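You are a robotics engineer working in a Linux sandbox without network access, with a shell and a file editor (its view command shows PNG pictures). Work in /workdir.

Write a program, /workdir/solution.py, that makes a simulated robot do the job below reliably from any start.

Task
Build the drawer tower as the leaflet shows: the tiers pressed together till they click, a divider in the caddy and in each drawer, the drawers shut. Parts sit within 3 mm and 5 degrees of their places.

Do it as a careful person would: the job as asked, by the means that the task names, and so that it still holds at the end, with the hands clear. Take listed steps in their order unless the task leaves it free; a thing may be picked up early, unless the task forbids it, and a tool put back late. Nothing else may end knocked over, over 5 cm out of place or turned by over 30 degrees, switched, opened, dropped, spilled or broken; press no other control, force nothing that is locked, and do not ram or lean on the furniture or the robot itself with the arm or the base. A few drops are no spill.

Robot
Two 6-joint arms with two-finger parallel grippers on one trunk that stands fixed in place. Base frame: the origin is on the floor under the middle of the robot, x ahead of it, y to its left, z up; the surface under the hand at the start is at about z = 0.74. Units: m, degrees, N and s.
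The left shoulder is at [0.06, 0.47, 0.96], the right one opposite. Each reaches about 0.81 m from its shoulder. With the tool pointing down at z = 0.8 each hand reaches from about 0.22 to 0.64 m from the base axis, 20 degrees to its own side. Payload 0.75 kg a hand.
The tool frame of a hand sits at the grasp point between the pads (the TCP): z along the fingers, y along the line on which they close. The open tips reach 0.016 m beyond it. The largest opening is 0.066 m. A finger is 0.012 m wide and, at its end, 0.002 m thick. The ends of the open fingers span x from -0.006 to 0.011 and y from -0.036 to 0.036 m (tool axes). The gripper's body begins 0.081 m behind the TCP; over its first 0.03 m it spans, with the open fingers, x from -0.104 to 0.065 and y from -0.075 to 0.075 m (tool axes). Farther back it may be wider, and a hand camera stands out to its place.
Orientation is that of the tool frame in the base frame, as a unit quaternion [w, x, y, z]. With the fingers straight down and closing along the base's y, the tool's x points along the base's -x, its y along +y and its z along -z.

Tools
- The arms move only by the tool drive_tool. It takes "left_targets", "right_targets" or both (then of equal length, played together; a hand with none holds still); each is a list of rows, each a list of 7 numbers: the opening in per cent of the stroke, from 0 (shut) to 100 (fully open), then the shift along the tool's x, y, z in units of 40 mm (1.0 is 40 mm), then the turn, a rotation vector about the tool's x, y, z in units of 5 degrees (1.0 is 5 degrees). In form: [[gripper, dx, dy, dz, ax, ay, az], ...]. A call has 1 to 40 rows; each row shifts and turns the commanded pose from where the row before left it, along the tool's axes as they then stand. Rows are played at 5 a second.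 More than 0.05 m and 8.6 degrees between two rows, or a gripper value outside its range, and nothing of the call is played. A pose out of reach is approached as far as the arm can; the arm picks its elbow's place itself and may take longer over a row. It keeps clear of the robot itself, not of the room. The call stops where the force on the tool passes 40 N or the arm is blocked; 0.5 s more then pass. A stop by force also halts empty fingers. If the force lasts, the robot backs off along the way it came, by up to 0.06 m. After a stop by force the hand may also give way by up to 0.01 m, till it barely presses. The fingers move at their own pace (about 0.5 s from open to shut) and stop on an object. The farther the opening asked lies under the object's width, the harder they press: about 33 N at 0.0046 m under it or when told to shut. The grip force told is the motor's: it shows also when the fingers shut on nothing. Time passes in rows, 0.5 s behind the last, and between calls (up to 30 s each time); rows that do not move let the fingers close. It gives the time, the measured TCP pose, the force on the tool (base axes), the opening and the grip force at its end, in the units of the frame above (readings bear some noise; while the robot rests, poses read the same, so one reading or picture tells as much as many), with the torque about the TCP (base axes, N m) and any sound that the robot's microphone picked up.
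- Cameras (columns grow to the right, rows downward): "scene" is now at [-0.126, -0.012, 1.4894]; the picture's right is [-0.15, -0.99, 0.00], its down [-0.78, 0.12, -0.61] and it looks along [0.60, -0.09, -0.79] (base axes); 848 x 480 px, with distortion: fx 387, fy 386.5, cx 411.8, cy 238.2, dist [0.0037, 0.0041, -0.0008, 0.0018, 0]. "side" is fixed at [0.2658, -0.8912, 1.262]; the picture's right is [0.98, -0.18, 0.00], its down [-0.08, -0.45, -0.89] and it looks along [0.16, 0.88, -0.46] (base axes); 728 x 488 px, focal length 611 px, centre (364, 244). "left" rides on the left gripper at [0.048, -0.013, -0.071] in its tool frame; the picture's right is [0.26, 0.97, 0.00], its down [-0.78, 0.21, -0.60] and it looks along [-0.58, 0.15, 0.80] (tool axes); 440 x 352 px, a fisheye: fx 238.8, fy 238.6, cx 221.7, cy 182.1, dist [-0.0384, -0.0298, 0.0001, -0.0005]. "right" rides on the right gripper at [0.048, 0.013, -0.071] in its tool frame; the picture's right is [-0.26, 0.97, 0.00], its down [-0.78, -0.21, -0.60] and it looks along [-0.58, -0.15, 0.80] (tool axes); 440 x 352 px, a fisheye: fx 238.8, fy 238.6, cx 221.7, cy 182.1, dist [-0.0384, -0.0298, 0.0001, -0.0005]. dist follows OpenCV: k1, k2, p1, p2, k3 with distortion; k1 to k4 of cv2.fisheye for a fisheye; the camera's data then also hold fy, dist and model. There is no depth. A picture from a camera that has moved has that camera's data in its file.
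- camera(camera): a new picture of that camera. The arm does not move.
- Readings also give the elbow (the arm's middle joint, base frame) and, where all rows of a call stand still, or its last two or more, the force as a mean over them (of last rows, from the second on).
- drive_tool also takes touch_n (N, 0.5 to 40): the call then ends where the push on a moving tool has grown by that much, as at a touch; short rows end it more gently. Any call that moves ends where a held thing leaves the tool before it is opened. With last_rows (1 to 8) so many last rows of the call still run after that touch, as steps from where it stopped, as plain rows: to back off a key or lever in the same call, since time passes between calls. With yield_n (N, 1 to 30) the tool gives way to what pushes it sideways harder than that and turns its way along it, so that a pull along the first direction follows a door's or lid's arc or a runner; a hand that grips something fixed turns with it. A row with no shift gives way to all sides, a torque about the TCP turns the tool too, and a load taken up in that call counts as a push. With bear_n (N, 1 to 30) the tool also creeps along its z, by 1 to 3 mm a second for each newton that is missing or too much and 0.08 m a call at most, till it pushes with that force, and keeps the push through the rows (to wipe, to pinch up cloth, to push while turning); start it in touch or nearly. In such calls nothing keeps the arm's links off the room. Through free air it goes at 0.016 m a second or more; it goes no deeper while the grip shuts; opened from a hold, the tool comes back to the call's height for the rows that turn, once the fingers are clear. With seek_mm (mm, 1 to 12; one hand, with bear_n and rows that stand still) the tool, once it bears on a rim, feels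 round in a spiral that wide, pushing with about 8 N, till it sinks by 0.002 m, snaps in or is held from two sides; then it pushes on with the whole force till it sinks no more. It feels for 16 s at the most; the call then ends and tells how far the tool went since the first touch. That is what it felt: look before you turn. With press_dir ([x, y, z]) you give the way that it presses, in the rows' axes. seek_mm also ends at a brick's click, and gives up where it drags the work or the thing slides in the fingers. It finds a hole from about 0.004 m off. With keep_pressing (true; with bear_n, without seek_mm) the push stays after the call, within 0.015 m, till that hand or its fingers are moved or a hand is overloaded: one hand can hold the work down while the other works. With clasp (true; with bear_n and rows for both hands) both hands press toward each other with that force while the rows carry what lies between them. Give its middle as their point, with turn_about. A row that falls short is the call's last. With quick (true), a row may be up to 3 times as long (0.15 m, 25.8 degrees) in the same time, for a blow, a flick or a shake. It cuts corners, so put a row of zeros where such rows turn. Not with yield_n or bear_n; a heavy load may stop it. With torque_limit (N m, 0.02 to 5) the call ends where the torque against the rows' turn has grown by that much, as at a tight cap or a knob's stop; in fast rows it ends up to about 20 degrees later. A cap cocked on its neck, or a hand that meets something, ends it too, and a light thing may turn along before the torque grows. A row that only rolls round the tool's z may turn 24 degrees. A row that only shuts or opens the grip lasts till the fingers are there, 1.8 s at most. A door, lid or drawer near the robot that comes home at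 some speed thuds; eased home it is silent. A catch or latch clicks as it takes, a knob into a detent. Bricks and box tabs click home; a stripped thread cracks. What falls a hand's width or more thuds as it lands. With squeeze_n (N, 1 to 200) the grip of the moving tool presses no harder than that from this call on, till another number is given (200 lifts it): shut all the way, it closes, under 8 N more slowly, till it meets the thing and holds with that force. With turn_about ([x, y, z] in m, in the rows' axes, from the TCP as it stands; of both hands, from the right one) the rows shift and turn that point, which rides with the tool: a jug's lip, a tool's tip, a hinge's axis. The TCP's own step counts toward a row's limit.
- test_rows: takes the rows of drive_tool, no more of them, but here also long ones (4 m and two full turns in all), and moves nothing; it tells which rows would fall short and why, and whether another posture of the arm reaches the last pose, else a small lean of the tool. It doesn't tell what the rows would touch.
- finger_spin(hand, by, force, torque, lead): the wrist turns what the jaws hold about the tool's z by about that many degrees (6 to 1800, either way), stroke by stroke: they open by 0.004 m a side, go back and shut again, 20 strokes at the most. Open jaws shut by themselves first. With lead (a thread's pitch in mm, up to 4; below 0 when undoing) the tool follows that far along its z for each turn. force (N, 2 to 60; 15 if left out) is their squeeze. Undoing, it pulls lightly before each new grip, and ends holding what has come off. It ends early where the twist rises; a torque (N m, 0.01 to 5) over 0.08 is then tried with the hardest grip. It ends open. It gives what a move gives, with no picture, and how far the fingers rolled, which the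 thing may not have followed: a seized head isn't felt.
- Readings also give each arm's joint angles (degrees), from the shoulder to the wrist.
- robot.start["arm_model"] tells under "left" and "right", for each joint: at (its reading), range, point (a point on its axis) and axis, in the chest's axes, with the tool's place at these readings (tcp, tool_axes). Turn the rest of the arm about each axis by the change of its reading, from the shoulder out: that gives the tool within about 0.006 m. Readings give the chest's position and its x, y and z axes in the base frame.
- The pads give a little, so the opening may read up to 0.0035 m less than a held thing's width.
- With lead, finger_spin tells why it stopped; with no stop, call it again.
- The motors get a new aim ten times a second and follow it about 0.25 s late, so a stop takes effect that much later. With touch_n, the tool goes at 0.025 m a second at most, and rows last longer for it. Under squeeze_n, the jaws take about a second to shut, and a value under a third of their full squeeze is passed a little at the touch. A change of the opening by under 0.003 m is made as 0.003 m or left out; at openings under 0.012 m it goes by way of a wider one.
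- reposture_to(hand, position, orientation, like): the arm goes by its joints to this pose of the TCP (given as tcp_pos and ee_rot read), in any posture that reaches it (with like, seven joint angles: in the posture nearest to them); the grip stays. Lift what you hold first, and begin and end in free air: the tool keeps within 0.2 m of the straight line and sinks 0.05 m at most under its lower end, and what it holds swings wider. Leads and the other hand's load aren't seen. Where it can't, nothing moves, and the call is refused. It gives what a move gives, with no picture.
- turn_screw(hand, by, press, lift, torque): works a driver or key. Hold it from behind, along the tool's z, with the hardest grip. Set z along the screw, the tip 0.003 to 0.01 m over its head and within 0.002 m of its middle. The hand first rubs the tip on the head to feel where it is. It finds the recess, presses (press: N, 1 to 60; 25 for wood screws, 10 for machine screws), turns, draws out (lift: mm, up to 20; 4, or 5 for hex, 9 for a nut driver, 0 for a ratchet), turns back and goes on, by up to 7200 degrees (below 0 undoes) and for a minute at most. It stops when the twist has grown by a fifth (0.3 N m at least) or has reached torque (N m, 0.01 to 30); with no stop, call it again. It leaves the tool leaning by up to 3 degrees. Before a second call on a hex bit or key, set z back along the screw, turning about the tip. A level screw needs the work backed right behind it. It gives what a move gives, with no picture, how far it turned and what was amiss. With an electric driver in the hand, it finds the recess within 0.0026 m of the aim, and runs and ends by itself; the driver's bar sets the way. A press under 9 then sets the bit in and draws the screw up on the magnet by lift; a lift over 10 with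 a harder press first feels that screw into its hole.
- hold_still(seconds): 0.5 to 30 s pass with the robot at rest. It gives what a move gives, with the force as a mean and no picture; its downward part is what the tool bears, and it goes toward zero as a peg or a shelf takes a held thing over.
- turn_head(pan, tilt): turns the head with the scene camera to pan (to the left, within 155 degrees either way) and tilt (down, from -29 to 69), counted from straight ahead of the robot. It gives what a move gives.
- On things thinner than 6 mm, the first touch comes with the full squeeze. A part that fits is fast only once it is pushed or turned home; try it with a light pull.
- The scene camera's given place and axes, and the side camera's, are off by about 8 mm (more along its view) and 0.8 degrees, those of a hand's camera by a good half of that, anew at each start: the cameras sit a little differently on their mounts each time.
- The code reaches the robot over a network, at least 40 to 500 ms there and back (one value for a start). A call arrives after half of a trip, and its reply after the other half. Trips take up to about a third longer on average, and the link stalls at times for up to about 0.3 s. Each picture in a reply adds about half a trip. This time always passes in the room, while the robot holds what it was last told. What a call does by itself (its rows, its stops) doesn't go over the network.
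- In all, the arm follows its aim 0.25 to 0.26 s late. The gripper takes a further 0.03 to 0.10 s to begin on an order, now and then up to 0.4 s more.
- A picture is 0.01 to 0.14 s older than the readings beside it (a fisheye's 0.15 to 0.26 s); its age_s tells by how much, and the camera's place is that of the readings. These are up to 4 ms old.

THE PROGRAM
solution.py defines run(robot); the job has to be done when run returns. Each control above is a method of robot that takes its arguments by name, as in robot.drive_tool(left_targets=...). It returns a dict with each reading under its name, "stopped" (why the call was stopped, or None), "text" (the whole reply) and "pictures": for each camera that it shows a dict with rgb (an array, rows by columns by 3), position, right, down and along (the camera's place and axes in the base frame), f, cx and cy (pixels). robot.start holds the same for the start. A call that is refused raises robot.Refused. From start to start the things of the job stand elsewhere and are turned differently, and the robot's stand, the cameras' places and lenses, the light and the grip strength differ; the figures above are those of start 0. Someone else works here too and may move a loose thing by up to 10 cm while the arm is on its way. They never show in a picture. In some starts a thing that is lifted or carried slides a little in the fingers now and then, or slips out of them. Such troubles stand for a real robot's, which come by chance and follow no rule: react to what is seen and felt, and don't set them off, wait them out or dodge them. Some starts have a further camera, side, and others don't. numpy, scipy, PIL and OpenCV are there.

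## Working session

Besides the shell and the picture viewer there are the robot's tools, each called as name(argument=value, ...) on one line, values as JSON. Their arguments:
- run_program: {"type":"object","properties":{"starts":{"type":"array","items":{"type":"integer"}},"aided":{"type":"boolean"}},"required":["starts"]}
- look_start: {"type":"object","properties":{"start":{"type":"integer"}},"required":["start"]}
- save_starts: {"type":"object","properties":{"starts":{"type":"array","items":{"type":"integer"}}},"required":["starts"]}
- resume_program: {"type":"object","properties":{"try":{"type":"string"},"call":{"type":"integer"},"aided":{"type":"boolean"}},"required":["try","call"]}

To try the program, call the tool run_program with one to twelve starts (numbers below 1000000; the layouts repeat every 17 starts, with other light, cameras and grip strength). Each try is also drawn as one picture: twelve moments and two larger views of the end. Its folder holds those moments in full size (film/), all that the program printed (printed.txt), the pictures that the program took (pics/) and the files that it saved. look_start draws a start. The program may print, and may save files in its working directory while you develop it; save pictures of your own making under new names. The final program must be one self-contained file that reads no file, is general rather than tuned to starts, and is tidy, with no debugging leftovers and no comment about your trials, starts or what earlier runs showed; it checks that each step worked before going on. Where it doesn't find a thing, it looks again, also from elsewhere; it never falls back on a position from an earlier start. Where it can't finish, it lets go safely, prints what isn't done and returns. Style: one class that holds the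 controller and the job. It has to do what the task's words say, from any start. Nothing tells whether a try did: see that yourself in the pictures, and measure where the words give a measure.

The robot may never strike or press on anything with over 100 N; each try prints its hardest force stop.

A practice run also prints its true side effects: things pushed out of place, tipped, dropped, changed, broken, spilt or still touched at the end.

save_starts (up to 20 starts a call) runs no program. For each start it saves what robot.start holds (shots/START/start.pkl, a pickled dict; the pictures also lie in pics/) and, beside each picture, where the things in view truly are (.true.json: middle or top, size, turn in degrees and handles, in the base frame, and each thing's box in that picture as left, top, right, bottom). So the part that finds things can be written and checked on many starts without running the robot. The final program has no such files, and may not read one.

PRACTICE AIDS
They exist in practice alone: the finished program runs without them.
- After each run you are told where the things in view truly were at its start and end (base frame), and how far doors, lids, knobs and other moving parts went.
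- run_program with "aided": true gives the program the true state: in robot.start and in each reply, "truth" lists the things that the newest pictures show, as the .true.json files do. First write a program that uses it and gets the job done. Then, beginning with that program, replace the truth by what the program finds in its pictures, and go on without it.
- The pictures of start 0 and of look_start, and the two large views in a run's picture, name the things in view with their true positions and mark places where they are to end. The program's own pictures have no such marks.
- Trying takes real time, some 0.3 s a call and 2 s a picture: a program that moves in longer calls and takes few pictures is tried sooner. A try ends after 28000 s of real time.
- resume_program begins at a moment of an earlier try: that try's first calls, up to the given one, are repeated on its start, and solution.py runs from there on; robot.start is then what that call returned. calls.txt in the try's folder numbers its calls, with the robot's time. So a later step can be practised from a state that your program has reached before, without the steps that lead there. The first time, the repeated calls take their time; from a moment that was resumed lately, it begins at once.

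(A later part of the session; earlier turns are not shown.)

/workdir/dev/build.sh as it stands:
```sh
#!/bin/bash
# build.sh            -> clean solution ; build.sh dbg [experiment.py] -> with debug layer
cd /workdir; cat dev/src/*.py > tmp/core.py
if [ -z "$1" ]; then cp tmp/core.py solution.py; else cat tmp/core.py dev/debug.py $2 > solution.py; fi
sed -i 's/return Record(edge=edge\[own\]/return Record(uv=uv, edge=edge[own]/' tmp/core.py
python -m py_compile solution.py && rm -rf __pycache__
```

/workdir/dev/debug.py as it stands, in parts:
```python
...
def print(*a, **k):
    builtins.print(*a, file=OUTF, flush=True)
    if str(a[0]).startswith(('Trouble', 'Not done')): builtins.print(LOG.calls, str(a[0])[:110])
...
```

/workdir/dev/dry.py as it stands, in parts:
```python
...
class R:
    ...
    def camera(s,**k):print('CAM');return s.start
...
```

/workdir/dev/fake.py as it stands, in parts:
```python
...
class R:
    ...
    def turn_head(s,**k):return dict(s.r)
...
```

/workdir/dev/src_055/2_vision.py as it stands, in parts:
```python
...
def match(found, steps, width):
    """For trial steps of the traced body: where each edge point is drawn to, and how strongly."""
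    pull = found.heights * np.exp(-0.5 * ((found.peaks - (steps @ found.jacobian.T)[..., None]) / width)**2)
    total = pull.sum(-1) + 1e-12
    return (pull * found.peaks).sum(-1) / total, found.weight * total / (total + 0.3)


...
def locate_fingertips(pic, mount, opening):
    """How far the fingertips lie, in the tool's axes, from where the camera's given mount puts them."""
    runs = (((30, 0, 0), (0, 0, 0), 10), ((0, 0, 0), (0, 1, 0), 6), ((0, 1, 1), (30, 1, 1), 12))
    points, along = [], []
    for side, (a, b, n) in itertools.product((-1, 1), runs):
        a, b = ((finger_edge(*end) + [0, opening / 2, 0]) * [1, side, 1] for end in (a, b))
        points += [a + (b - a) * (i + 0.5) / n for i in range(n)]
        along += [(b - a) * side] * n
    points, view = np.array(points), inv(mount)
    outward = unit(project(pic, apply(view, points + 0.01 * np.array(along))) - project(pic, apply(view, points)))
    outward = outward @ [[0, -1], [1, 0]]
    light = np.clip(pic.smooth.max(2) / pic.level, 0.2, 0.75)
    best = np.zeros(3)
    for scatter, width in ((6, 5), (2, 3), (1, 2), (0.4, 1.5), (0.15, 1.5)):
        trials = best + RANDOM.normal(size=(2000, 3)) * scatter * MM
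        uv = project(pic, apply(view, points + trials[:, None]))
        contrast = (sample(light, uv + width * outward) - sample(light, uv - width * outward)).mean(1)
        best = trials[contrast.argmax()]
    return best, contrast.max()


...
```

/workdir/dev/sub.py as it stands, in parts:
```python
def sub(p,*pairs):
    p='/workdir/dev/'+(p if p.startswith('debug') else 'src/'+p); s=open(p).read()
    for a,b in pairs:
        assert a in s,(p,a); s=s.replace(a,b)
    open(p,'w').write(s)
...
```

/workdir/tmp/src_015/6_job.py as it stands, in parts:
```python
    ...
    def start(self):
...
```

View /workdir/runs/058_start215/film.png

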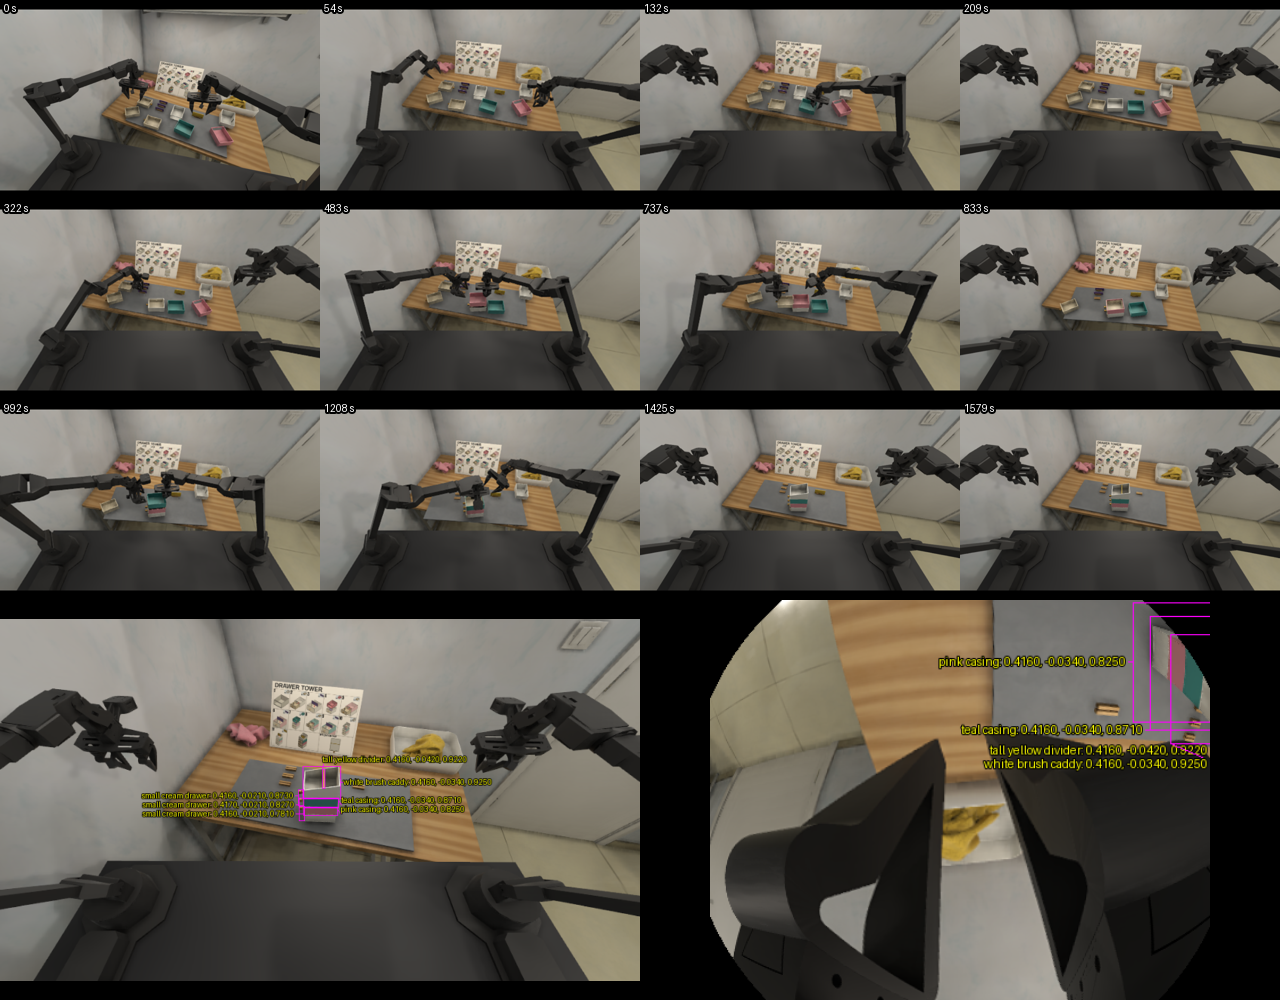

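```bash
cd /workdir && cat > tmp/e.py <<'E'
import sys; sys.path.insert(0,'dev')
from sub import sub
sub('2_vision.py',("For trial steps of","For guessed steps of"),("trials = best","guesses = best"),("points + trials[","points + guesses["),("best = trials[","best = guesses["))
E
sed -n 212,232p dev/src/2_vision.py; python tmp/e.py && dev/build.sh && python dev/lint.py; cp -r dev/src dev/src_058; tail -5 solution.py; md5sum solution.py
```

```text
    runs = (((30, 0, 0), (0, 0, 0), 10), ((0, 0, 0), (0, 1, 0), 6), ((0, 1, 1), (30, 1, 1), 12))
    points, along = [], []
    for side, (a, b, n) in itertools.product((-1, 1), runs):
        a, b = ((finger_edge(*end) + [0, opening / 2, 0]) * [1, side, 1] for end in (a, b))
        points += [a + (b - a) * (i + 0.5) / n for i in range(n)]
        along += [(b - a) * side] * n
    points, view = np.array(points), inv(mount)
    outward = unit(project(pic, apply(view, points + 0.01 * np.array(along))) - project(pic, apply(view, points)))
    outward = outward @ [[0, -1], [1, 0]]
    light = np.clip(pic.smooth.max(2) / pic.level, 0.2, 0.75)
    best = np.zeros(3)
    for scatter, width in ((6, 5), (2, 3), (1, 2), (0.4, 1.5), (0.15, 1.5)):
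        trials = best + RANDOM.normal(size=(2000, 3)) * scatter * MM
        uv = project(pic, apply(view, points + trials[:, None]))
        contrast = (sample(light, uv + width * outward) - sample(light, uv - width * outward)).mean(1)
        best = trials[contrast.argmax()]
    return best, contrast.max()


CELL = 3 * MM
GROUND = np.stack(np.meshgrid(np.arange(0.12, 0.85, CELL), np.arange(-0.66, 0.66, CELL), indexing='ij'), -1)
            print('Not done: a joint of the tower has sprung open again.')


def run(robot):
    TowerBuilder(robot).build()
2fb0fbe5638992c615c1c7d4618f1a26  solution.py
```

run_program(starts=[221,222,223,224,225,226,227,228,229,230,231,232])

```text
start 221: the program ran to its end; ended at 1296 s after 668 calls; force stops 1, the hardest at 40 N; side effects: none; picture: runs/059_start221/film.png
truly, at the start (base frame, m): small cream drawer middle [0.388, 0.112, 0.773], turned 83.0 degrees; low purple divider middle [0.501, 0.124, 0.767], turned -102.0 degrees; small cream drawer middle [0.435, 0.315, 0.773], turned 81.0 degrees; low purple divider middle [0.548, 0.114, 0.767], turned -102.0 degrees; small cream drawer middle [0.578, 0.276, 0.773], turned 172.0 degrees; low purple divider middle [0.595, 0.104, 0.767], turned -102.0 degrees; tall yellow divider middle [0.486, -0.19, 0.776], turned -102.0 degrees; pink casing middle [0.319, -0.362, 0.778], turned -40.0 degrees; teal casing middle [0.36, -0.165, 0.778], turned 60.0 degrees; white brush caddy middle [0.483, -0.411, 0.786], turned -19.0 degrees; grey work board middle [0.43, -0.02, 0.752], turned -102.0 degrees; white casing middle [0.474, -0.029, 0.778], turned -102.0 degrees
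truly, at the end (base frame, m): small cream drawer middle [0.343, -0.02, 0.781], turned 178.0 degrees; low purple divider middle [0.343, -0.033, 0.778], turned -2.0 degrees; small cream drawer middle [0.342, -0.019, 0.827], turned 178.0 degrees; low purple divider middle [0.342, -0.033, 0.825], turned -2.0 degrees; small cream drawer middle [0.343, -0.019, 0.873], turned 178.0 degrees; low purple divider middle [0.341, -0.033, 0.871], turned -2.0 degrees; tall yellow divider middle [0.341, -0.04, 0.922], turned 178.0 degrees; pink casing middle [0.342, -0.032, 0.825], turned 178.0 degrees; teal casing middle [0.342, -0.032, 0.871], turned 178.0 degrees; white brush caddy middle [0.342, -0.032, 0.925], turned 178.0 degrees
Trouble: the white casing has slipped out of the fingers.
Trouble: the left arm stopped: stopped in row 3 (left hand): the force on the tool passed its limit at 40 N (the readings are from after the stop); the commanded pose is now the measured one.

start 222: the program ran to its end; ended at 1321 s after 707 calls; force stops 0; side effects: none; picture: runs/059_start222/film.png
truly, at the start (base frame, m): small cream drawer middle [0.367, 0.158, 0.773], turned 152.0 degrees; low purple divider middle [0.518, 0.12, 0.767], turned -100.0 degrees; small cream drawer middle [0.428, 0.347, 0.773], turned 65.0 degrees; low purple divider middle [0.565, 0.111, 0.767], turned -100.0 degrees; small cream drawer middle [0.593, 0.277, 0.773], turned 61.0 degrees; low purple divider middle [0.612, 0.103, 0.767], turned -100.0 degrees; tall yellow divider middle [0.512, -0.194, 0.776], turned -100.0 degrees; pink casing middle [0.318, -0.393, 0.776], turned -155.0 degrees; teal casing middle [0.338, -0.044, 0.778], turned -107.0 degrees; white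 brush caddy middle [0.513, -0.393, 0.786], turned 35.0 degrees; grey work board middle [0.451, -0.026, 0.752], turned -100.0 degrees; white casing middle [0.495, -0.034, 0.778], turned -100.0 degrees
truly, at the end (base frame, m): small cream drawer middle [0.356, -0.022, 0.781], turned 179.0 degrees; small cream drawer middle [0.356, -0.022, 0.827], turned 179.0 degrees; small cream drawer middle [0.355, -0.021, 0.873], turned 179.0 degrees; low purple divider middle [0.355, -0.035, 0.871], turned -1.0 degrees; tall yellow divider middle [0.355, -0.043, 0.922], turned 179.0 degrees; pink casing middle [0.355, -0.035, 0.825], turned 179.0 degrees; teal casing middle [0.355, -0.035, 0.871], turned 179.0 degrees; white brush caddy middle [0.355, -0.035, 0.925], turned 179.0 degrees

start 223: the program ran to its end; ended at 1522 s after 809 calls; force stops 0; side effects: none; picture: runs/059_start223/film.png
truly, at the start (base frame, m): small cream drawer middle [0.378, 0.095, 0.773], turned -124.0 degrees; low purple divider middle [0.536, 0.103, 0.767], turned -104.0 degrees; small cream drawer middle [0.465, 0.338, 0.773], turned 25.0 degrees; low purple divider middle [0.582, 0.092, 0.767], turned -104.0 degrees; small cream drawer middle [0.613, 0.228, 0.773], turned -102.0 degrees; low purple divider middle [0.629, 0.08, 0.767], turned -104.0 degrees; tall yellow divider middle [0.51, -0.21, 0.776], turned -104.0 degrees; pink casing middle [0.286, -0.363, 0.778], turned -122.0 degrees; teal casing middle [0.326, -0.151, 0.778], turned 170.0 degrees; white brush caddy middle [0.5, -0.425, 0.786], turned -144.0 degrees; grey work board middle [0.46, -0.038, 0.752], turned -104.0 degrees; white casing middle [0.504, -0.049, 0.778], turned -104.0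 degrees
truly, at the end (base frame, m): small cream drawer middle [0.371, -0.033, 0.781], turned 169.0 degrees; low purple divider middle [0.369, -0.046, 0.778], turned -11.0 degrees; small cream drawer middle [0.371, -0.033, 0.873], turned 169.0 degrees; low purple divider middle [0.37, -0.046, 0.825], turned -11.0 degrees; small cream drawer middle [0.372, -0.033, 0.827], turned 169.0 degrees; low purple divider middle [0.369, -0.046, 0.871], turned -11.0 degrees; tall yellow divider middle [0.367, -0.053, 0.922], turned 169.0 degrees; pink casing middle [0.369, -0.046, 0.825], turned 169.0 degrees; teal casing middle [0.369, -0.046, 0.871], turned 169.0 degrees; white brush caddy middle [0.369, -0.046, 0.925], turned 169.0 degrees
Trouble: the teal casing sits on the rim of the pink casing.
Trouble: the teal casing sits on the rim of the pink casing.

start 224: the program ran to its end; ended at 1385 s after 691 calls; force stops 0; side effects: none; picture: runs/059_start224/film.png
truly, at the start (base frame, m): small cream drawer middle [0.343, 0.215, 0.773], turned -84.0 degrees; low purple divider middle [0.467, 0.212, 0.767], turned -87.0 degrees; small cream drawer middle [0.293, 0.39, 0.773], turned 173.0 degrees; low purple divider middle [0.515, 0.215, 0.767], turned -87.0 degrees; small cream drawer middle [0.487, 0.414, 0.773], turned -14.0 degrees; low purple divider middle [0.562, 0.217, 0.767], turned -87.0 degrees; tall yellow divider middle [0.533, -0.095, 0.776], turned -87.0 degrees; pink casing middle [0.345, -0.244, 0.778], turned 99.0 degrees; teal casing middle [0.325, 0.047, 0.778], turned 161.0 degrees; white brush caddy middle [0.632, -0.264, 0.784], turned -169.0 degrees; grey work board middle [0.435, 0.055, 0.752], turned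 -87.0 degrees; white casing middle [0.48, 0.058, 0.778], turned -87.0 degrees
truly, at the end (base frame, m): small cream drawer middle [0.353, -0.02, 0.781], turned 179.0 degrees; low purple divider middle [0.352, -0.033, 0.778], turned -1.0 degrees; small cream drawer middle [0.352, -0.02, 0.827], turned 179.0 degrees; low purple divider middle [0.352, -0.033, 0.825], turned -1.0 degrees; small cream drawer middle [0.352, -0.02, 0.873], turned 179.0 degrees; low purple divider middle [0.351, -0.033, 0.871], turned -1.0 degrees; tall yellow divider middle [0.351, -0.04, 0.922], turned 179.0 degrees; pink casing middle [0.352, -0.032, 0.825], turned 179.0 degrees; teal casing middle [0.352, -0.032, 0.871], turned 179.0 degrees; white brush caddy middle [0.352, -0.032, 0.925], turned 179.0 degrees
Trouble: the teal casing does not click.

start 225: the program ran to its end; ended at 1305 s after 662 calls; force stops 0; side effects: none; picture: runs/059_start225/film.png
truly, at the start (base frame, m): small cream drawer middle [0.431, 0.183, 0.773], turned -89.0 degrees; low purple divider middle [0.553, 0.169, 0.767], turned -92.0 degrees; small cream drawer middle [0.426, 0.362, 0.773], turned 139.0 degrees; low purple divider middle [0.601, 0.167, 0.767], turned -92.0 degrees; small cream drawer middle [0.591, 0.404, 0.77], turned -169.0 degrees; low purple divider middle [0.649, 0.165, 0.767], turned -92.0 degrees; tall yellow divider middle [0.59, -0.143, 0.776], turned -92.0 degrees; pink casing middle [0.383, -0.272, 0.778], turned -178.0 degrees; teal casing middle [0.405, -0.03, 0.778], turned -69.0 degrees; white brush caddy middle [0.582, -0.323, 0.786], turned -144.0 degrees; grey work board middle [0.507, 0.016, 0.752], turned -92.0 degrees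; white casing middle [0.552, 0.014, 0.778], turned -92.0 degrees
truly, at the end (base frame, m): small cream drawer middle [0.415, -0.019, 0.781], turned 178.0 degrees; low purple divider middle [0.415, -0.033, 0.778], turned -2.0 degrees; small cream drawer middle [0.416, -0.019, 0.827], turned 178.0 degrees; low purple divider middle [0.415, -0.033, 0.825], turned -2.0 degrees; small cream drawer middle [0.415, -0.019, 0.873], turned 178.0 degrees; low purple divider middle [0.415, -0.032, 0.871], turned -2.0 degrees; tall yellow divider middle [0.415, -0.04, 0.922], turned 178.0 degrees; pink casing middle [0.415, -0.032, 0.825], turned 178.0 degrees; teal casing middle [0.415, -0.032, 0.871], turned 178.0 degrees; white brush caddy middle [0.415, -0.032, 0.925], turned 178.0 degrees

start 226: the program ran to its end; ended at 1203 s after 664 calls; force stops 0; side effects: none; picture: runs/059_start226/film.png
truly, at the start (base frame, m): small cream drawer middle [0.374, 0.13, 0.773], turned -12.0 degrees; low purple divider middle [0.512, 0.231, 0.767], turned -98.0 degrees; small cream drawer middle [0.394, 0.407, 0.773], turned 129.0 degrees; low purple divider middle [0.559, 0.224, 0.767], turned -98.0 degrees; small cream drawer middle [0.574, 0.363, 0.773], turned -96.0 degrees; low purple divider middle [0.607, 0.218, 0.767], turned -98.0 degrees; tall yellow divider middle [0.52, -0.083, 0.776], turned -98.0 degrees; pink casing middle [0.313, -0.205, 0.778], turned 89.0 degrees; teal casing middle [0.33, -0.046, 0.778], turned -42.0 degrees; white brush caddy middle [0.533, -0.284, 0.786], turned -161.0 degrees; grey work board middle [0.452, 0.082, 0.752], turned -98.0 degrees; white casing middle [0.496, 0.076, 0.778], turned -98.0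 degrees
truly, at the end (base frame, m): small cream drawer middle [0.348, -0.013, 0.781], turned -179.0 degrees; low purple divider middle [0.349, -0.025, 0.778], turned 1.0 degrees; small cream drawer middle [0.348, -0.012, 0.827], turned -179.0 degrees; low purple divider middle [0.348, -0.026, 0.825], turned 1.0 degrees; small cream drawer middle [0.347, -0.012, 0.873], turned -179.0 degrees; low purple divider middle [0.348, -0.026, 0.871], turned 1.0 degrees; tall yellow divider middle [0.348, -0.033, 0.922], turned -179.0 degrees; pink casing middle [0.348, -0.025, 0.825], turned -179.0 degrees; teal casing middle [0.348, -0.025, 0.871], turned -179.0 degrees; white brush caddy middle [0.348, -0.025, 0.925], turned -179.0 degrees

start 227: the program ran to its end; ended at 1431 s after 745 calls; force stops 0; side effects: none; picture: runs/059_start227/film.png
truly, at the start (base frame, m): small cream drawer middle [0.389, 0.204, 0.773], turned -90.0 degrees; low purple divider middle [0.512, 0.188, 0.767], turned -93.0 degrees; small cream drawer middle [0.371, 0.428, 0.771], turned -122.0 degrees; low purple divider middle [0.56, 0.185, 0.767], turned -93.0 degrees; small cream drawer middle [0.555, 0.34, 0.773], turned 29.0 degrees; low purple divider middle [0.608, 0.182, 0.767], turned -93.0 degrees; tall yellow divider middle [0.544, -0.125, 0.776], turned -93.0 degrees; pink casing middle [0.472, -0.352, 0.776], turned 15.0 degrees; teal casing middle [0.37, -0.103, 0.778], turned 4.0 degrees; white brush caddy middle [0.632, -0.316, 0.783], turned 138.0 degrees; grey work board middle [0.463, 0.035, 0.752], turned -93.0 degrees; white casing middle [0.508, 0.033, 0.778], turned -93.0 degrees
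truly, at the end (base frame, m): small cream drawer middle [0.355, -0.018, 0.781], turned -180.0 degrees; low purple divider middle [0.354, -0.031, 0.778], turned 0.0 degrees; small cream drawer middle [0.354, -0.018, 0.873], turned -180.0 degrees; low purple divider middle [0.354, -0.031, 0.825], turned 0.0 degrees; small cream drawer middle [0.354, -0.018, 0.827], turned -180.0 degrees; low purple divider middle [0.354, -0.031, 0.871], turned 0.0 degrees; tall yellow divider middle [0.354, -0.038, 0.922], turned -180.0 degrees; pink casing middle [0.355, -0.03, 0.825], turned -180.0 degrees; teal casing middle [0.355, -0.03, 0.871], turned -180.0 degrees; white brush caddy middle [0.355, -0.031, 0.925], turned -180.0 degrees
Trouble: the pink casing sits on the rim of the white casing.
Trouble: the teal casing has slipped out of the fingers.

start 228: the program ran to its end; ended at 1379 s after 662 calls; force stops 1, the hardest at 40 N; side effects: none; picture: runs/059_start228/film.png
truly, at the start (base frame, m): small cream drawer middle [0.344, 0.114, 0.773], turned -52.0 degrees; low purple divider middle [0.487, 0.178, 0.767], turned -89.0 degrees; small cream drawer middle [0.316, 0.382, 0.773], turned 15.0 degrees; low purple divider middle [0.535, 0.179, 0.767], turned -89.0 degrees; small cream drawer middle [0.518, 0.413, 0.77], turned -84.0 degrees; low purple divider middle [0.583, 0.18, 0.767], turned -89.0 degrees; tall yellow divider middle [0.542, -0.131, 0.776], turned -89.0 degrees; pink casing middle [0.399, -0.286, 0.778], turned -152.0 degrees; teal casing middle [0.415, -0.125, 0.778], turned 152.0 degrees; white brush caddy middle [0.591, -0.342, 0.786], turned 63.0 degrees; grey work board middle [0.45, 0.022, 0.752],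 turned -89.0 degrees; white casing middle [0.495, 0.023, 0.778], turned -89.0 degrees
truly, at the end (base frame, m): small cream drawer middle [0.374, -0.039, 0.781], turned -172.0 degrees; low purple divider middle [0.376, -0.052, 0.778], turned 8.0 degrees; small cream drawer middle [0.374, -0.039, 0.827], turned -171.0 degrees; low purple divider middle [0.376, -0.052, 0.825], turned 9.0 degrees; small cream drawer middle [0.374, -0.039, 0.873], turned -171.0 degrees; low purple divider middle [0.376, -0.052, 0.871], turned 8.0 degrees; tall yellow divider middle [0.377, -0.059, 0.922], turned -171.0 degrees; pink casing middle [0.376, -0.052, 0.825], turned -171.0 degrees; teal casing middle [0.376, -0.052, 0.871], turned -171.0 degrees; white brush caddy middle [0.376, -0.052, 0.925], turned -171.0 degrees
Trouble: the drawer 1 is not where it should be.
Trouble: the left arm stopped: stopped in row 5 (left hand): the force on the tool passed its limit at 40 N (the readings are from after the stop); the commanded pose is now the measured one.

start 229: the program ran to its end; ended at 1596 s after 765 calls; force stops 0; side effects: none; picture: runs/059_start229/film.png
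truly, at the start (base frame, m): small cream drawer middle [0.394, 0.185, 0.773], turned -129.0 degrees; low purple divider middle [0.514, 0.198, 0.767], turned -87.0 degrees; small cream drawer middle [0.402, 0.386, 0.773], turned -177.0 degrees; low purple divider middle [0.562, 0.2, 0.767], turned -87.0 degrees; small cream drawer middle [0.589, 0.341, 0.773], turned 105.0 degrees; low purple divider middle [0.61, 0.203, 0.767], turned -87.0 degrees; tall yellow divider middle [0.578, -0.109, 0.776], turned -87.0 degrees; pink casing middle [0.485, -0.273, 0.778], turned -110.0 degrees; teal casing middle [0.393, -0.054, 0.778], turned 92.0 degrees; white brush caddy middle [0.617, -0.286, 0.786], turned -176.0 degrees; grey work board middle [0.481, 0.042, 0.752], turned -87.0 degrees; white casing middle [0.526, 0.044, 0.778], turned -87.0 degrees
truly, at the end (base frame, m): small cream drawer middle [0.375, -0.021, 0.781], turned 176.0 degrees; low purple divider middle [0.374, -0.034, 0.778], turned -4.0 degrees; small cream drawer middle [0.376, -0.021, 0.827], turned 176.0 degrees; low purple divider middle [0.375, -0.033, 0.825], turned -4.0 degrees; small cream drawer middle [0.375, -0.021, 0.873], turned 176.0 degrees; low purple divider middle [0.375, -0.034, 0.871], turned -4.0 degrees; tall yellow divider middle [0.375, -0.042, 0.922], turned 176.0 degrees; pink casing middle [0.375, -0.034, 0.825], turned 176.0 degrees; teal casing middle [0.375, -0.034, 0.871], turned 176.0 degrees; white brush caddy middle [0.375, -0.034, 0.925], turned 176.0 degrees
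Trouble: the teal casing has slipped out of the fingers.
Trouble: the teal casing sits on the rim of the pink casing.

start 230: the program ran to its end; ended at 1253 s after 690 calls; force stops 0; side effects: none; picture: runs/059_start230/film.png
truly, at the start (base frame, m): small cream drawer middle [0.451, 0.153, 0.773], turned 12.0 degrees; low purple divider middle [0.525, 0.178, 0.767], turned -89.0 degrees; small cream drawer middle [0.384, 0.406, 0.771], turned 117.0 degrees; low purple divider middle [0.573, 0.178, 0.767], turned -89.0 degrees; small cream drawer middle [0.568, 0.318, 0.773], turned -87.0 degrees; low purple divider middle [0.621, 0.179, 0.767], turned -89.0 degrees; tall yellow divider middle [0.58, -0.132, 0.776], turned -89.0 degrees; pink casing middle [0.483, -0.364, 0.776], turned -162.0 degrees; teal casing middle [0.417, -0.119, 0.778], turned -97.0 degrees; white brush caddy middle [0.659, -0.316, 0.786], turned 81.0 degrees; grey work board middle [0.488, 0.022, 0.752], turned -89.0 degrees; white casing middle [0.533, 0.023, 0.778], turned -89.0 degrees
truly, at the end (base frame, m): small cream drawer middle [0.395, 0.003, 0.781], turned 169.0 degrees; low purple divider middle [0.392, -0.01, 0.778], turned -11.0 degrees; small cream drawer middle [0.394, 0.004, 0.873], turned 169.0 degrees; low purple divider middle [0.391, -0.01, 0.825], turned -11.0 degrees; small cream drawer middle [0.394, 0.004, 0.827], turned 169.0 degrees; low purple divider middle [0.391, -0.009, 0.871], turned -11.0 degrees; tall yellow divider middle [0.391, -0.017, 0.922], turned 169.0 degrees; pink casing middle [0.392, -0.009, 0.825], turned 169.0 degrees; teal casing middle [0.392, -0.009, 0.871], turned 169.0 degrees; white brush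 caddy middle [0.392, -0.009, 0.925], turned 169.0 degrees
Trouble: the fingers have missed the drawer 3.

start 231: the program ran to its end; ended at 1342 s after 734 calls; force stops 0; side effects: none; picture: runs/059_start231/film.png
truly, at the start (base frame, m): small cream drawer middle [0.392, 0.094, 0.773], turned -146.0 degrees; low purple divider middle [0.535, 0.18, 0.767], turned -90.0 degrees; small cream drawer middle [0.441, 0.34, 0.773], turned -45.0 degrees; low purple divider middle [0.583, 0.18, 0.767], turned -90.0 degrees; small cream drawer middle [0.601, 0.415, 0.769], turned 93.0 degrees; low purple divider middle [0.631, 0.18, 0.767], turned -90.0 degrees; tall yellow divider middle [0.585, -0.13, 0.776], turned -90.0 degrees; pink casing middle [0.402, -0.366, 0.775], turned -111.0 degrees; teal casing middle [0.394, -0.091, 0.778], turned 71.0 degrees; white brush caddy middle [0.603, -0.358, 0.785], turned 15.0 degrees; grey work board middle [0.495, 0.025, 0.752], turned -90.0 degrees; white casing middle [0.54, 0.025, 0.778], turned -90.0 degrees
truly, at the end (base frame, m): small cream drawer middle [0.396, -0.016, 0.781], turned 178.0 degrees; low purple divider middle [0.397, -0.029, 0.778], turned -2.0 degrees; small cream drawer middle [0.398, -0.016, 0.827], turned 178.0 degrees; low purple divider middle [0.398, -0.029, 0.825], turned -2.0 degrees; small cream drawer middle [0.396, -0.016, 0.873], turned 178.0 degrees; low purple divider middle [0.396, -0.029, 0.871], turned -2.0 degrees; tall yellow divider middle [0.396, -0.036, 0.922], turned 178.0 degrees; pink casing middle [0.397, -0.029, 0.825], turned 178.0 degrees; teal casing middle [0.397, -0.029, 0.871], turned 178.0 degrees; white brush caddy middle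 [0.397, -0.029, 0.925], turned 178.0 degrees

start 232: the program ran to its end; ended at 1341 s after 722 calls; force stops 0; side effects: none; picture: runs/059_start232/film.png
truly, at the start (base frame, m): small cream drawer middle [0.415, 0.148, 0.773], turned 171.0 degrees; low purple divider middle [0.564, 0.112, 0.767], turned -102.0 degrees; small cream drawer middle [0.484, 0.336, 0.773], turned -157.0 degrees; low purple divider middle [0.611, 0.102, 0.767], turned -102.0 degrees; small cream drawer middle [0.616, 0.248, 0.773], turned -14.0 degrees; low purple divider middle [0.658, 0.092, 0.767], turned -102.0 degrees; tall yellow divider middle [0.549, -0.202, 0.776], turned -102.0 degrees; pink casing middle [0.385, -0.339, 0.778], turned 107.0 degrees; teal casing middle [0.396, -0.095, 0.778], turned 159.0 degrees; white brush caddy middle [0.543, -0.416, 0.786], turned -103.0 degrees; grey work board middle [0.493, -0.032, 0.752], turned -102.0 degrees; white casing middle [0.537, -0.041, 0.778], turned -102.0 degrees
truly, at the end (base frame, m): small cream drawer middle [0.414, -0.016, 0.781], turned 174.0 degrees; low purple divider middle [0.413, -0.03, 0.778], turned -6.0 degrees; small cream drawer middle [0.414, -0.016, 0.873], turned 175.0 degrees; low purple divider middle [0.413, -0.03, 0.825], turned -6.0 degrees; small cream drawer middle [0.414, -0.016, 0.827], turned 174.0 degrees; low purple divider middle [0.414, -0.03, 0.871], turned -5.0 degrees; tall yellow divider middle [0.412, -0.037, 0.922], turned 174.0 degrees; pink casing middle [0.413, -0.029, 0.825], turned 174.0 degrees; teal casing middle [0.413, -0.029, 0.871], turned 175.0 degrees; white brush caddy middle [0.413, -0.029, 0.925], turned 175.0 degrees
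```

```bash
cd /workdir; cat dev/pics.py; ls runs/059_start221 runs/059_start221/pics | head -20; for r in 221 228; do echo == $r; grep -n -i -B6 -A4 "stop" runs/059_start$r/calls.txt | cut -c1-170; done; head -5 runs/059_start222/calls.txt; ls runs/059_start222/pics | grep -c png;  ls runs/059_start222/pics | grep scene | tr '\n' ' '
```

```text
"""pics.py RUN a b [cols] -> tmp/pics.png: the program's pictures of calls a..b (or a list)."""
import sys,glob,os,cv2,numpy as np
d=sorted(glob.glob(f'/workdir/runs/{sys.argv[1]}*'),key=len)[0]
fs=sorted(glob.glob(d+'/pics/*.png'),key=lambda f:int(os.path.basename(f).split('_')[0]))
num=lambda f:int(os.path.basename(f).split('_')[0])
if ',' in sys.argv[2]: fs=[f for f in fs if str(num(f)) in sys.argv[2].split(',')]; cols=int(sys.argv[3]) if len(sys.argv)>3 else 3
else: fs=[f for f in fs if int(sys.argv[2])<=num(f)<=int(sys.argv[3])]; cols=int(sys.argv[4]) if len(sys.argv)>4 else 3
ts=[]
for f in fs:
    im=cv2.imread(f)
    if 'scene' in f: im=cv2.resize(im[130:306,320:540],(440,352),interpolation=cv2.INTER_CUBIC)
    im=np.clip(im*(150/np.percentile(im.max(2),70)),0,255).astype(np.uint8)
    cv2.putText(im,os.path.basename(f)[:-4],(3,14),0,.5,(0,255,255),1);ts.append(im)
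cols=min(cols,len(ts));ts+=[np.zeros_like(ts[0])]*(-len(ts)%cols)
cv2.imwrite('/workdir/tmp/pics.png',np.vstack([np.hstack(ts[i:i+cols]) for i in range(0,len(ts),cols)]))
runs/059_start221:
calls.txt
film
film.png
pics
printed.txt
solution.py

runs/059_start221/pics:
000_left.json
000_left.png
000_right.json
000_right.png
000_scene.json
000_scene.png
000_side.json
000_side.png
006_scene.json
006_scene.png
009_right.json
== 221
== 228
1 1.4 s turn_head
2 5.5 s drive_tool
3 12.0 s drive_tool
4 12.4 s camera
5 26.4 s drive_tool
162
000_scene.json 000_scene.png 006_scene.json 006_scene.png 050_scene.json 050_scene.png 105_scene.json 105_scene.png 153_scene.json 153_scene.png 214_scene.json 214_scene.png 268_scene.json 268_scene.png 341_scene.json 341_scene.png 397_scene.json 397_scene.png 457_scene.json 457_scene.png 529_scene.json 529_scene.png 553_scene.json 553_scene.png 612_scene.json 612_scene.png 636_scene.json 636_scene.png 637_scene.json 637_scene.png 685_scene.json 685_scene.png 731_scene.json 731_scene.png 
```

```bash
cd /workdir && python dev/pics.py 059_start222 153,214,268,341,397,457,529,553,612; for r in 221 228; do ls runs/059_start$r/pics | grep scene.png | tr '\n' ' '; echo; done
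```

```text
000_scene.png 006_scene.png 044_scene.png 061_scene.png 094_scene.png 149_scene.png 210_scene.png 261_scene.png 311_scene.png 370_scene.png 423_scene.png 473_scene.png 495_scene.png 553_scene.png 572_scene.png 598_scene.png 599_scene.png 644_scene.png 690_scene.png 
000_scene.png 006_scene.png 042_scene.png 100_scene.png 151_scene.png 216_scene.png 273_scene.png 346_scene.png 409_scene.png 466_scene.png 470_scene.png 481_scene.png 501_scene.png 538_scene.png 594_scene.png 595_scene.png 639_scene.png 687_scene.png 
```

View /workdir/tmp/pics.png

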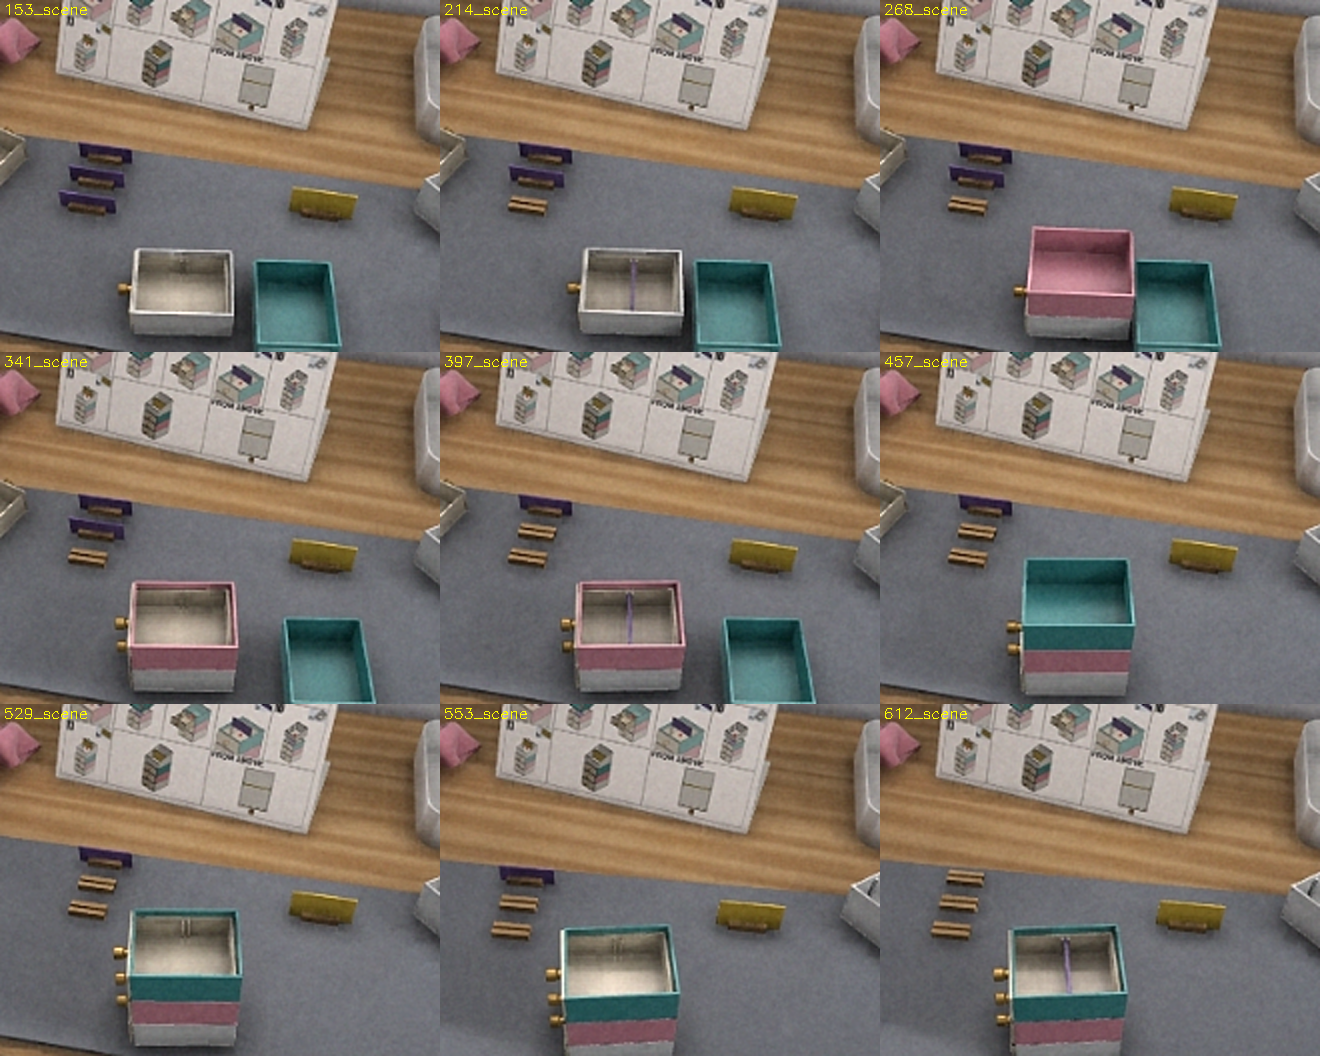

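```bash
cd /workdir && python dev/pics.py 059_start228 455 503 4; cp tmp/pics.png tmp/p228.png; python dev/pics.py 059_start221 550 600 4; sed -n 440,470p runs/059_start228/calls.txt | tr '\n' ';'
```

```text
440 913.3 s camera;441 914.8 s drive_tool;442 916.2 s drive_tool;443 917.2 s drive_tool;444 918.3 s drive_tool;445 919.3 s drive_tool;446 920.3 s drive_tool;447 921.3 s drive_tool;448 922.4 s drive_tool;449 923.6 s drive_tool;450 925.8 s drive_tool;451 927.5 s drive_tool;452 929.9 s drive_tool;453 935.3 s drive_tool;454 935.9 s camera;455 942.0 s drive_tool;456 942.6 s camera;457 947.3 s drive_tool;458 947.9 s camera;459 953.4 s drive_tool;460 954.0 s camera;461 955.4 s drive_tool;462 956.0 s camera;463 957.3 s drive_tool;464 958.6 s drive_tool;465 959.1 s camera;466 960.5 s drive_tool;467 961.5 s drive_tool;468 962.6 s drive_tool;469 963.6 s drive_tool;470 965.8 s drive_tool;
```

View /workdir/tmp/p228.png

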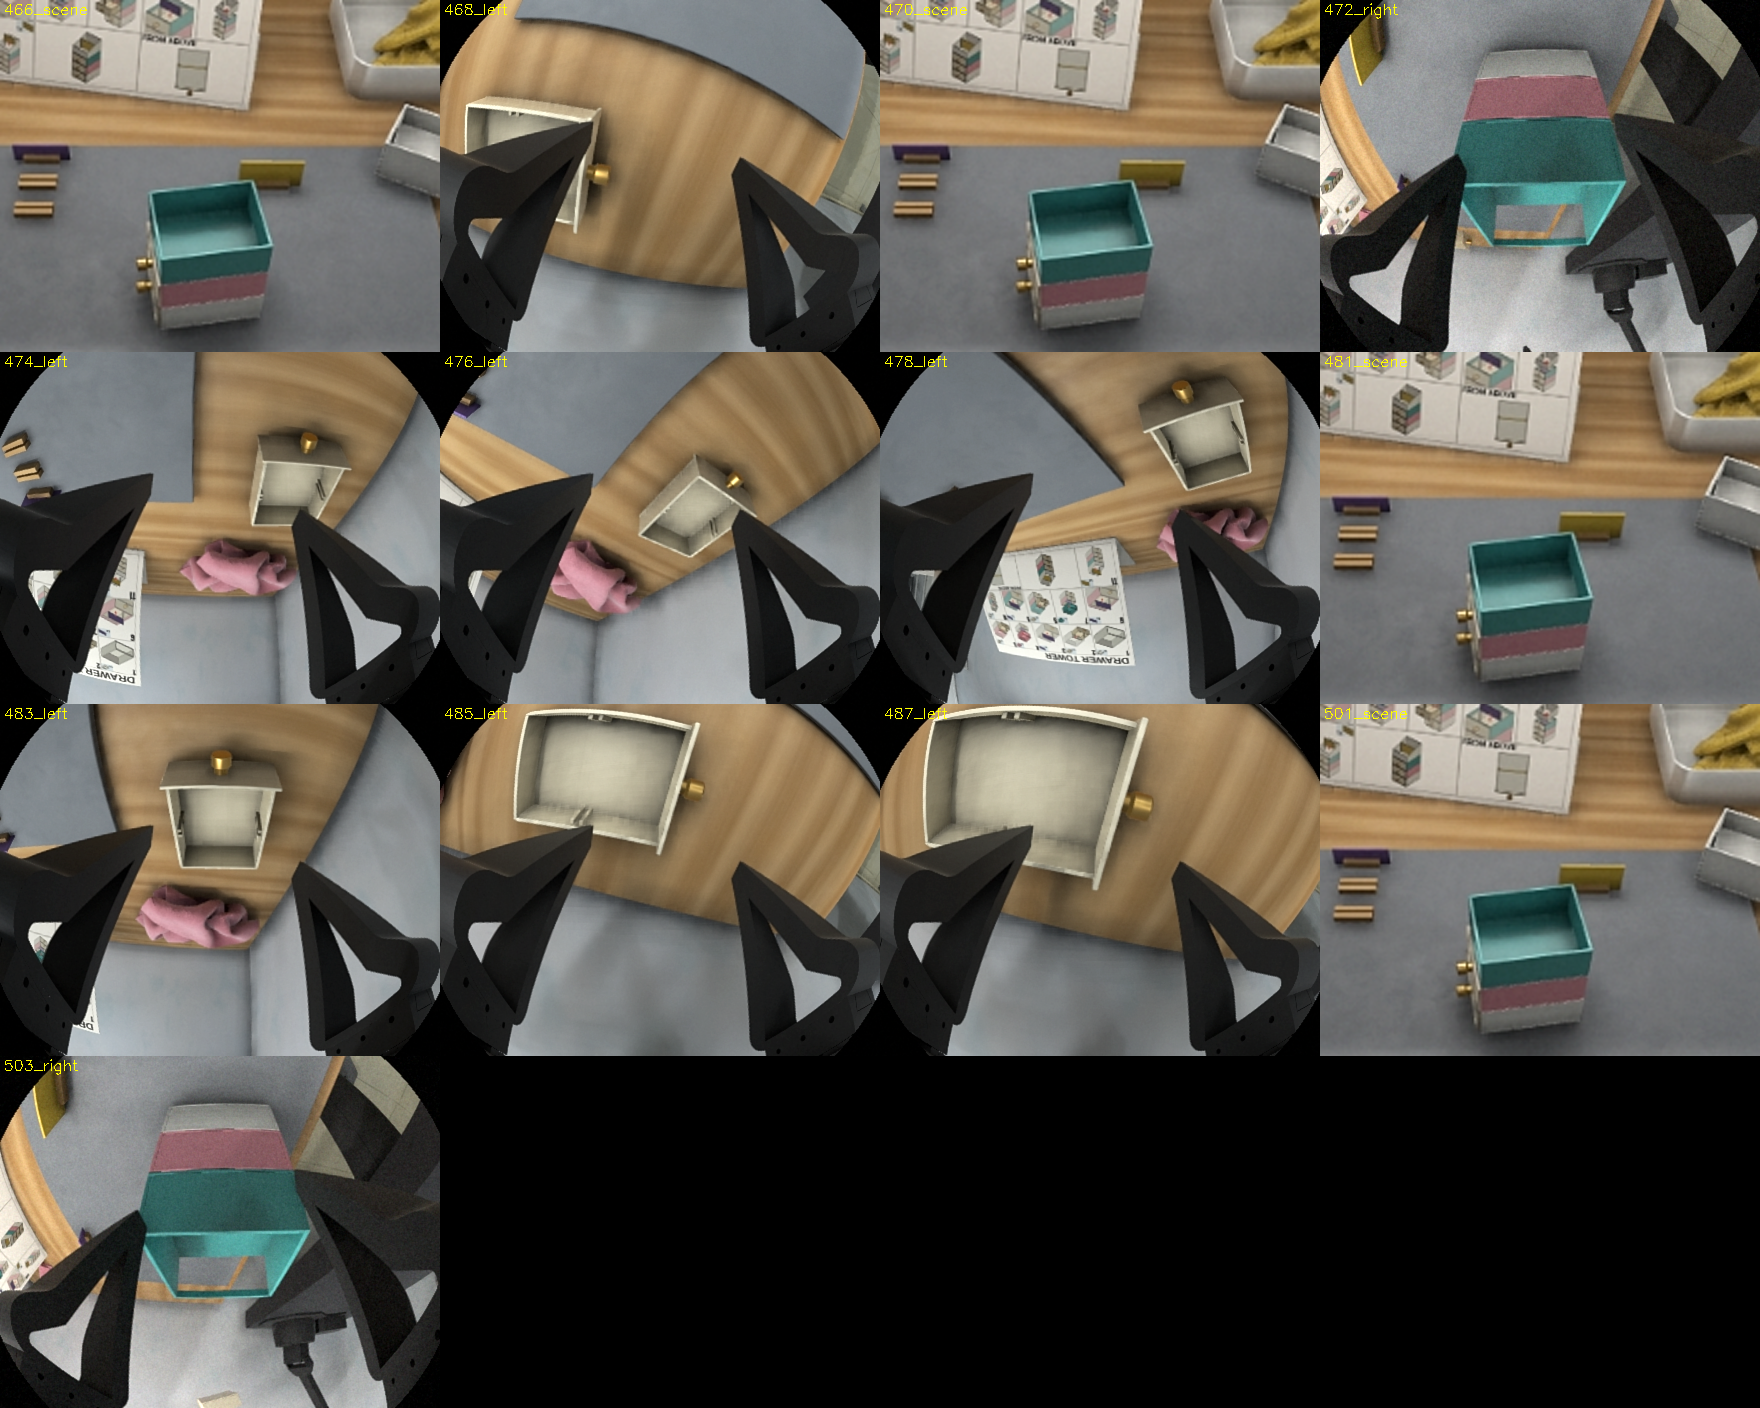

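View /workdir/tmp/pics.png

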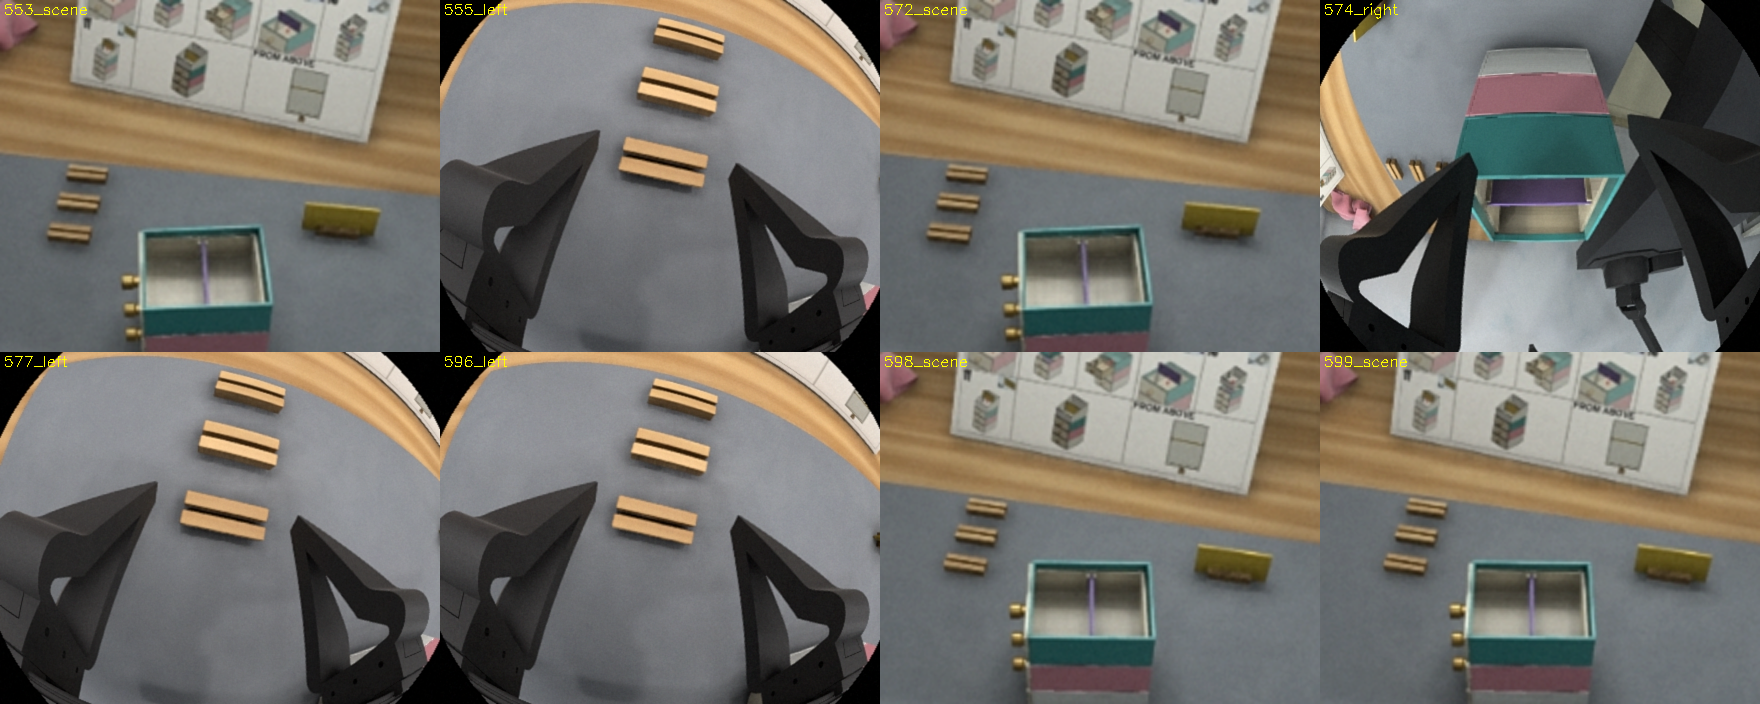

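```bash
cd /workdir && cat runs/059_start228/pics/487_left.json | head -c 900; echo; python - <<'E'
import glob,os
d='/workdir/runs/059_start228'
p=sorted({int(os.path.basename(f).split('_')[0]) for f in glob.glob(d+'/pics/*.png')})[1:]
c=[l.split() for l in open(d+'/calls.txt')]
cam=[int(x[0]) for x in c if x[-1]=='camera']
print(len(p),len(cam))
m=dict(zip(p,cam)); print(m[487],m[501])
for x in c[m[487]-1:m[501]]: print(*x)
E
```

```text
{"position": [0.5218, 0.478, 0.8816], "right": [-0.9338, -0.3577, -0.0001], "down": [-0.2997, 0.7824, 0.5458], "along": [-0.1951, 0.5098, -0.8379], "f": 238.8, "cx": 221.7, "cy": 182.1, "fy": 238.6, "dist": [-0.0384, -0.0298, 0.0001, -0.0005], "model": "fisheye", "age_s": 0.243}
155 155
440 454
440 913.3 s camera
441 914.8 s drive_tool
442 916.2 s drive_tool
443 917.2 s drive_tool
444 918.3 s drive_tool
445 919.3 s drive_tool
446 920.3 s drive_tool
447 921.3 s drive_tool
448 922.4 s drive_tool
449 923.6 s drive_tool
450 925.8 s drive_tool
451 927.5 s drive_tool
452 929.9 s drive_tool
453 935.3 s drive_tool
454 935.9 s camera
```

```bash
cd /workdir && cp solution.py dev/solution_059.py && cat > solution.py <<'E'
def run(robot):
    print('\n'.join(l for l in robot.start['text'].split('\n') if not l.startswith(('right', 'chest', 'head'))))
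    robot.turn_head(pan=35, tilt=40)
    for c in ('scene', 'left'):
        robot.camera(camera=c)
E
```

```text
(no output)
```

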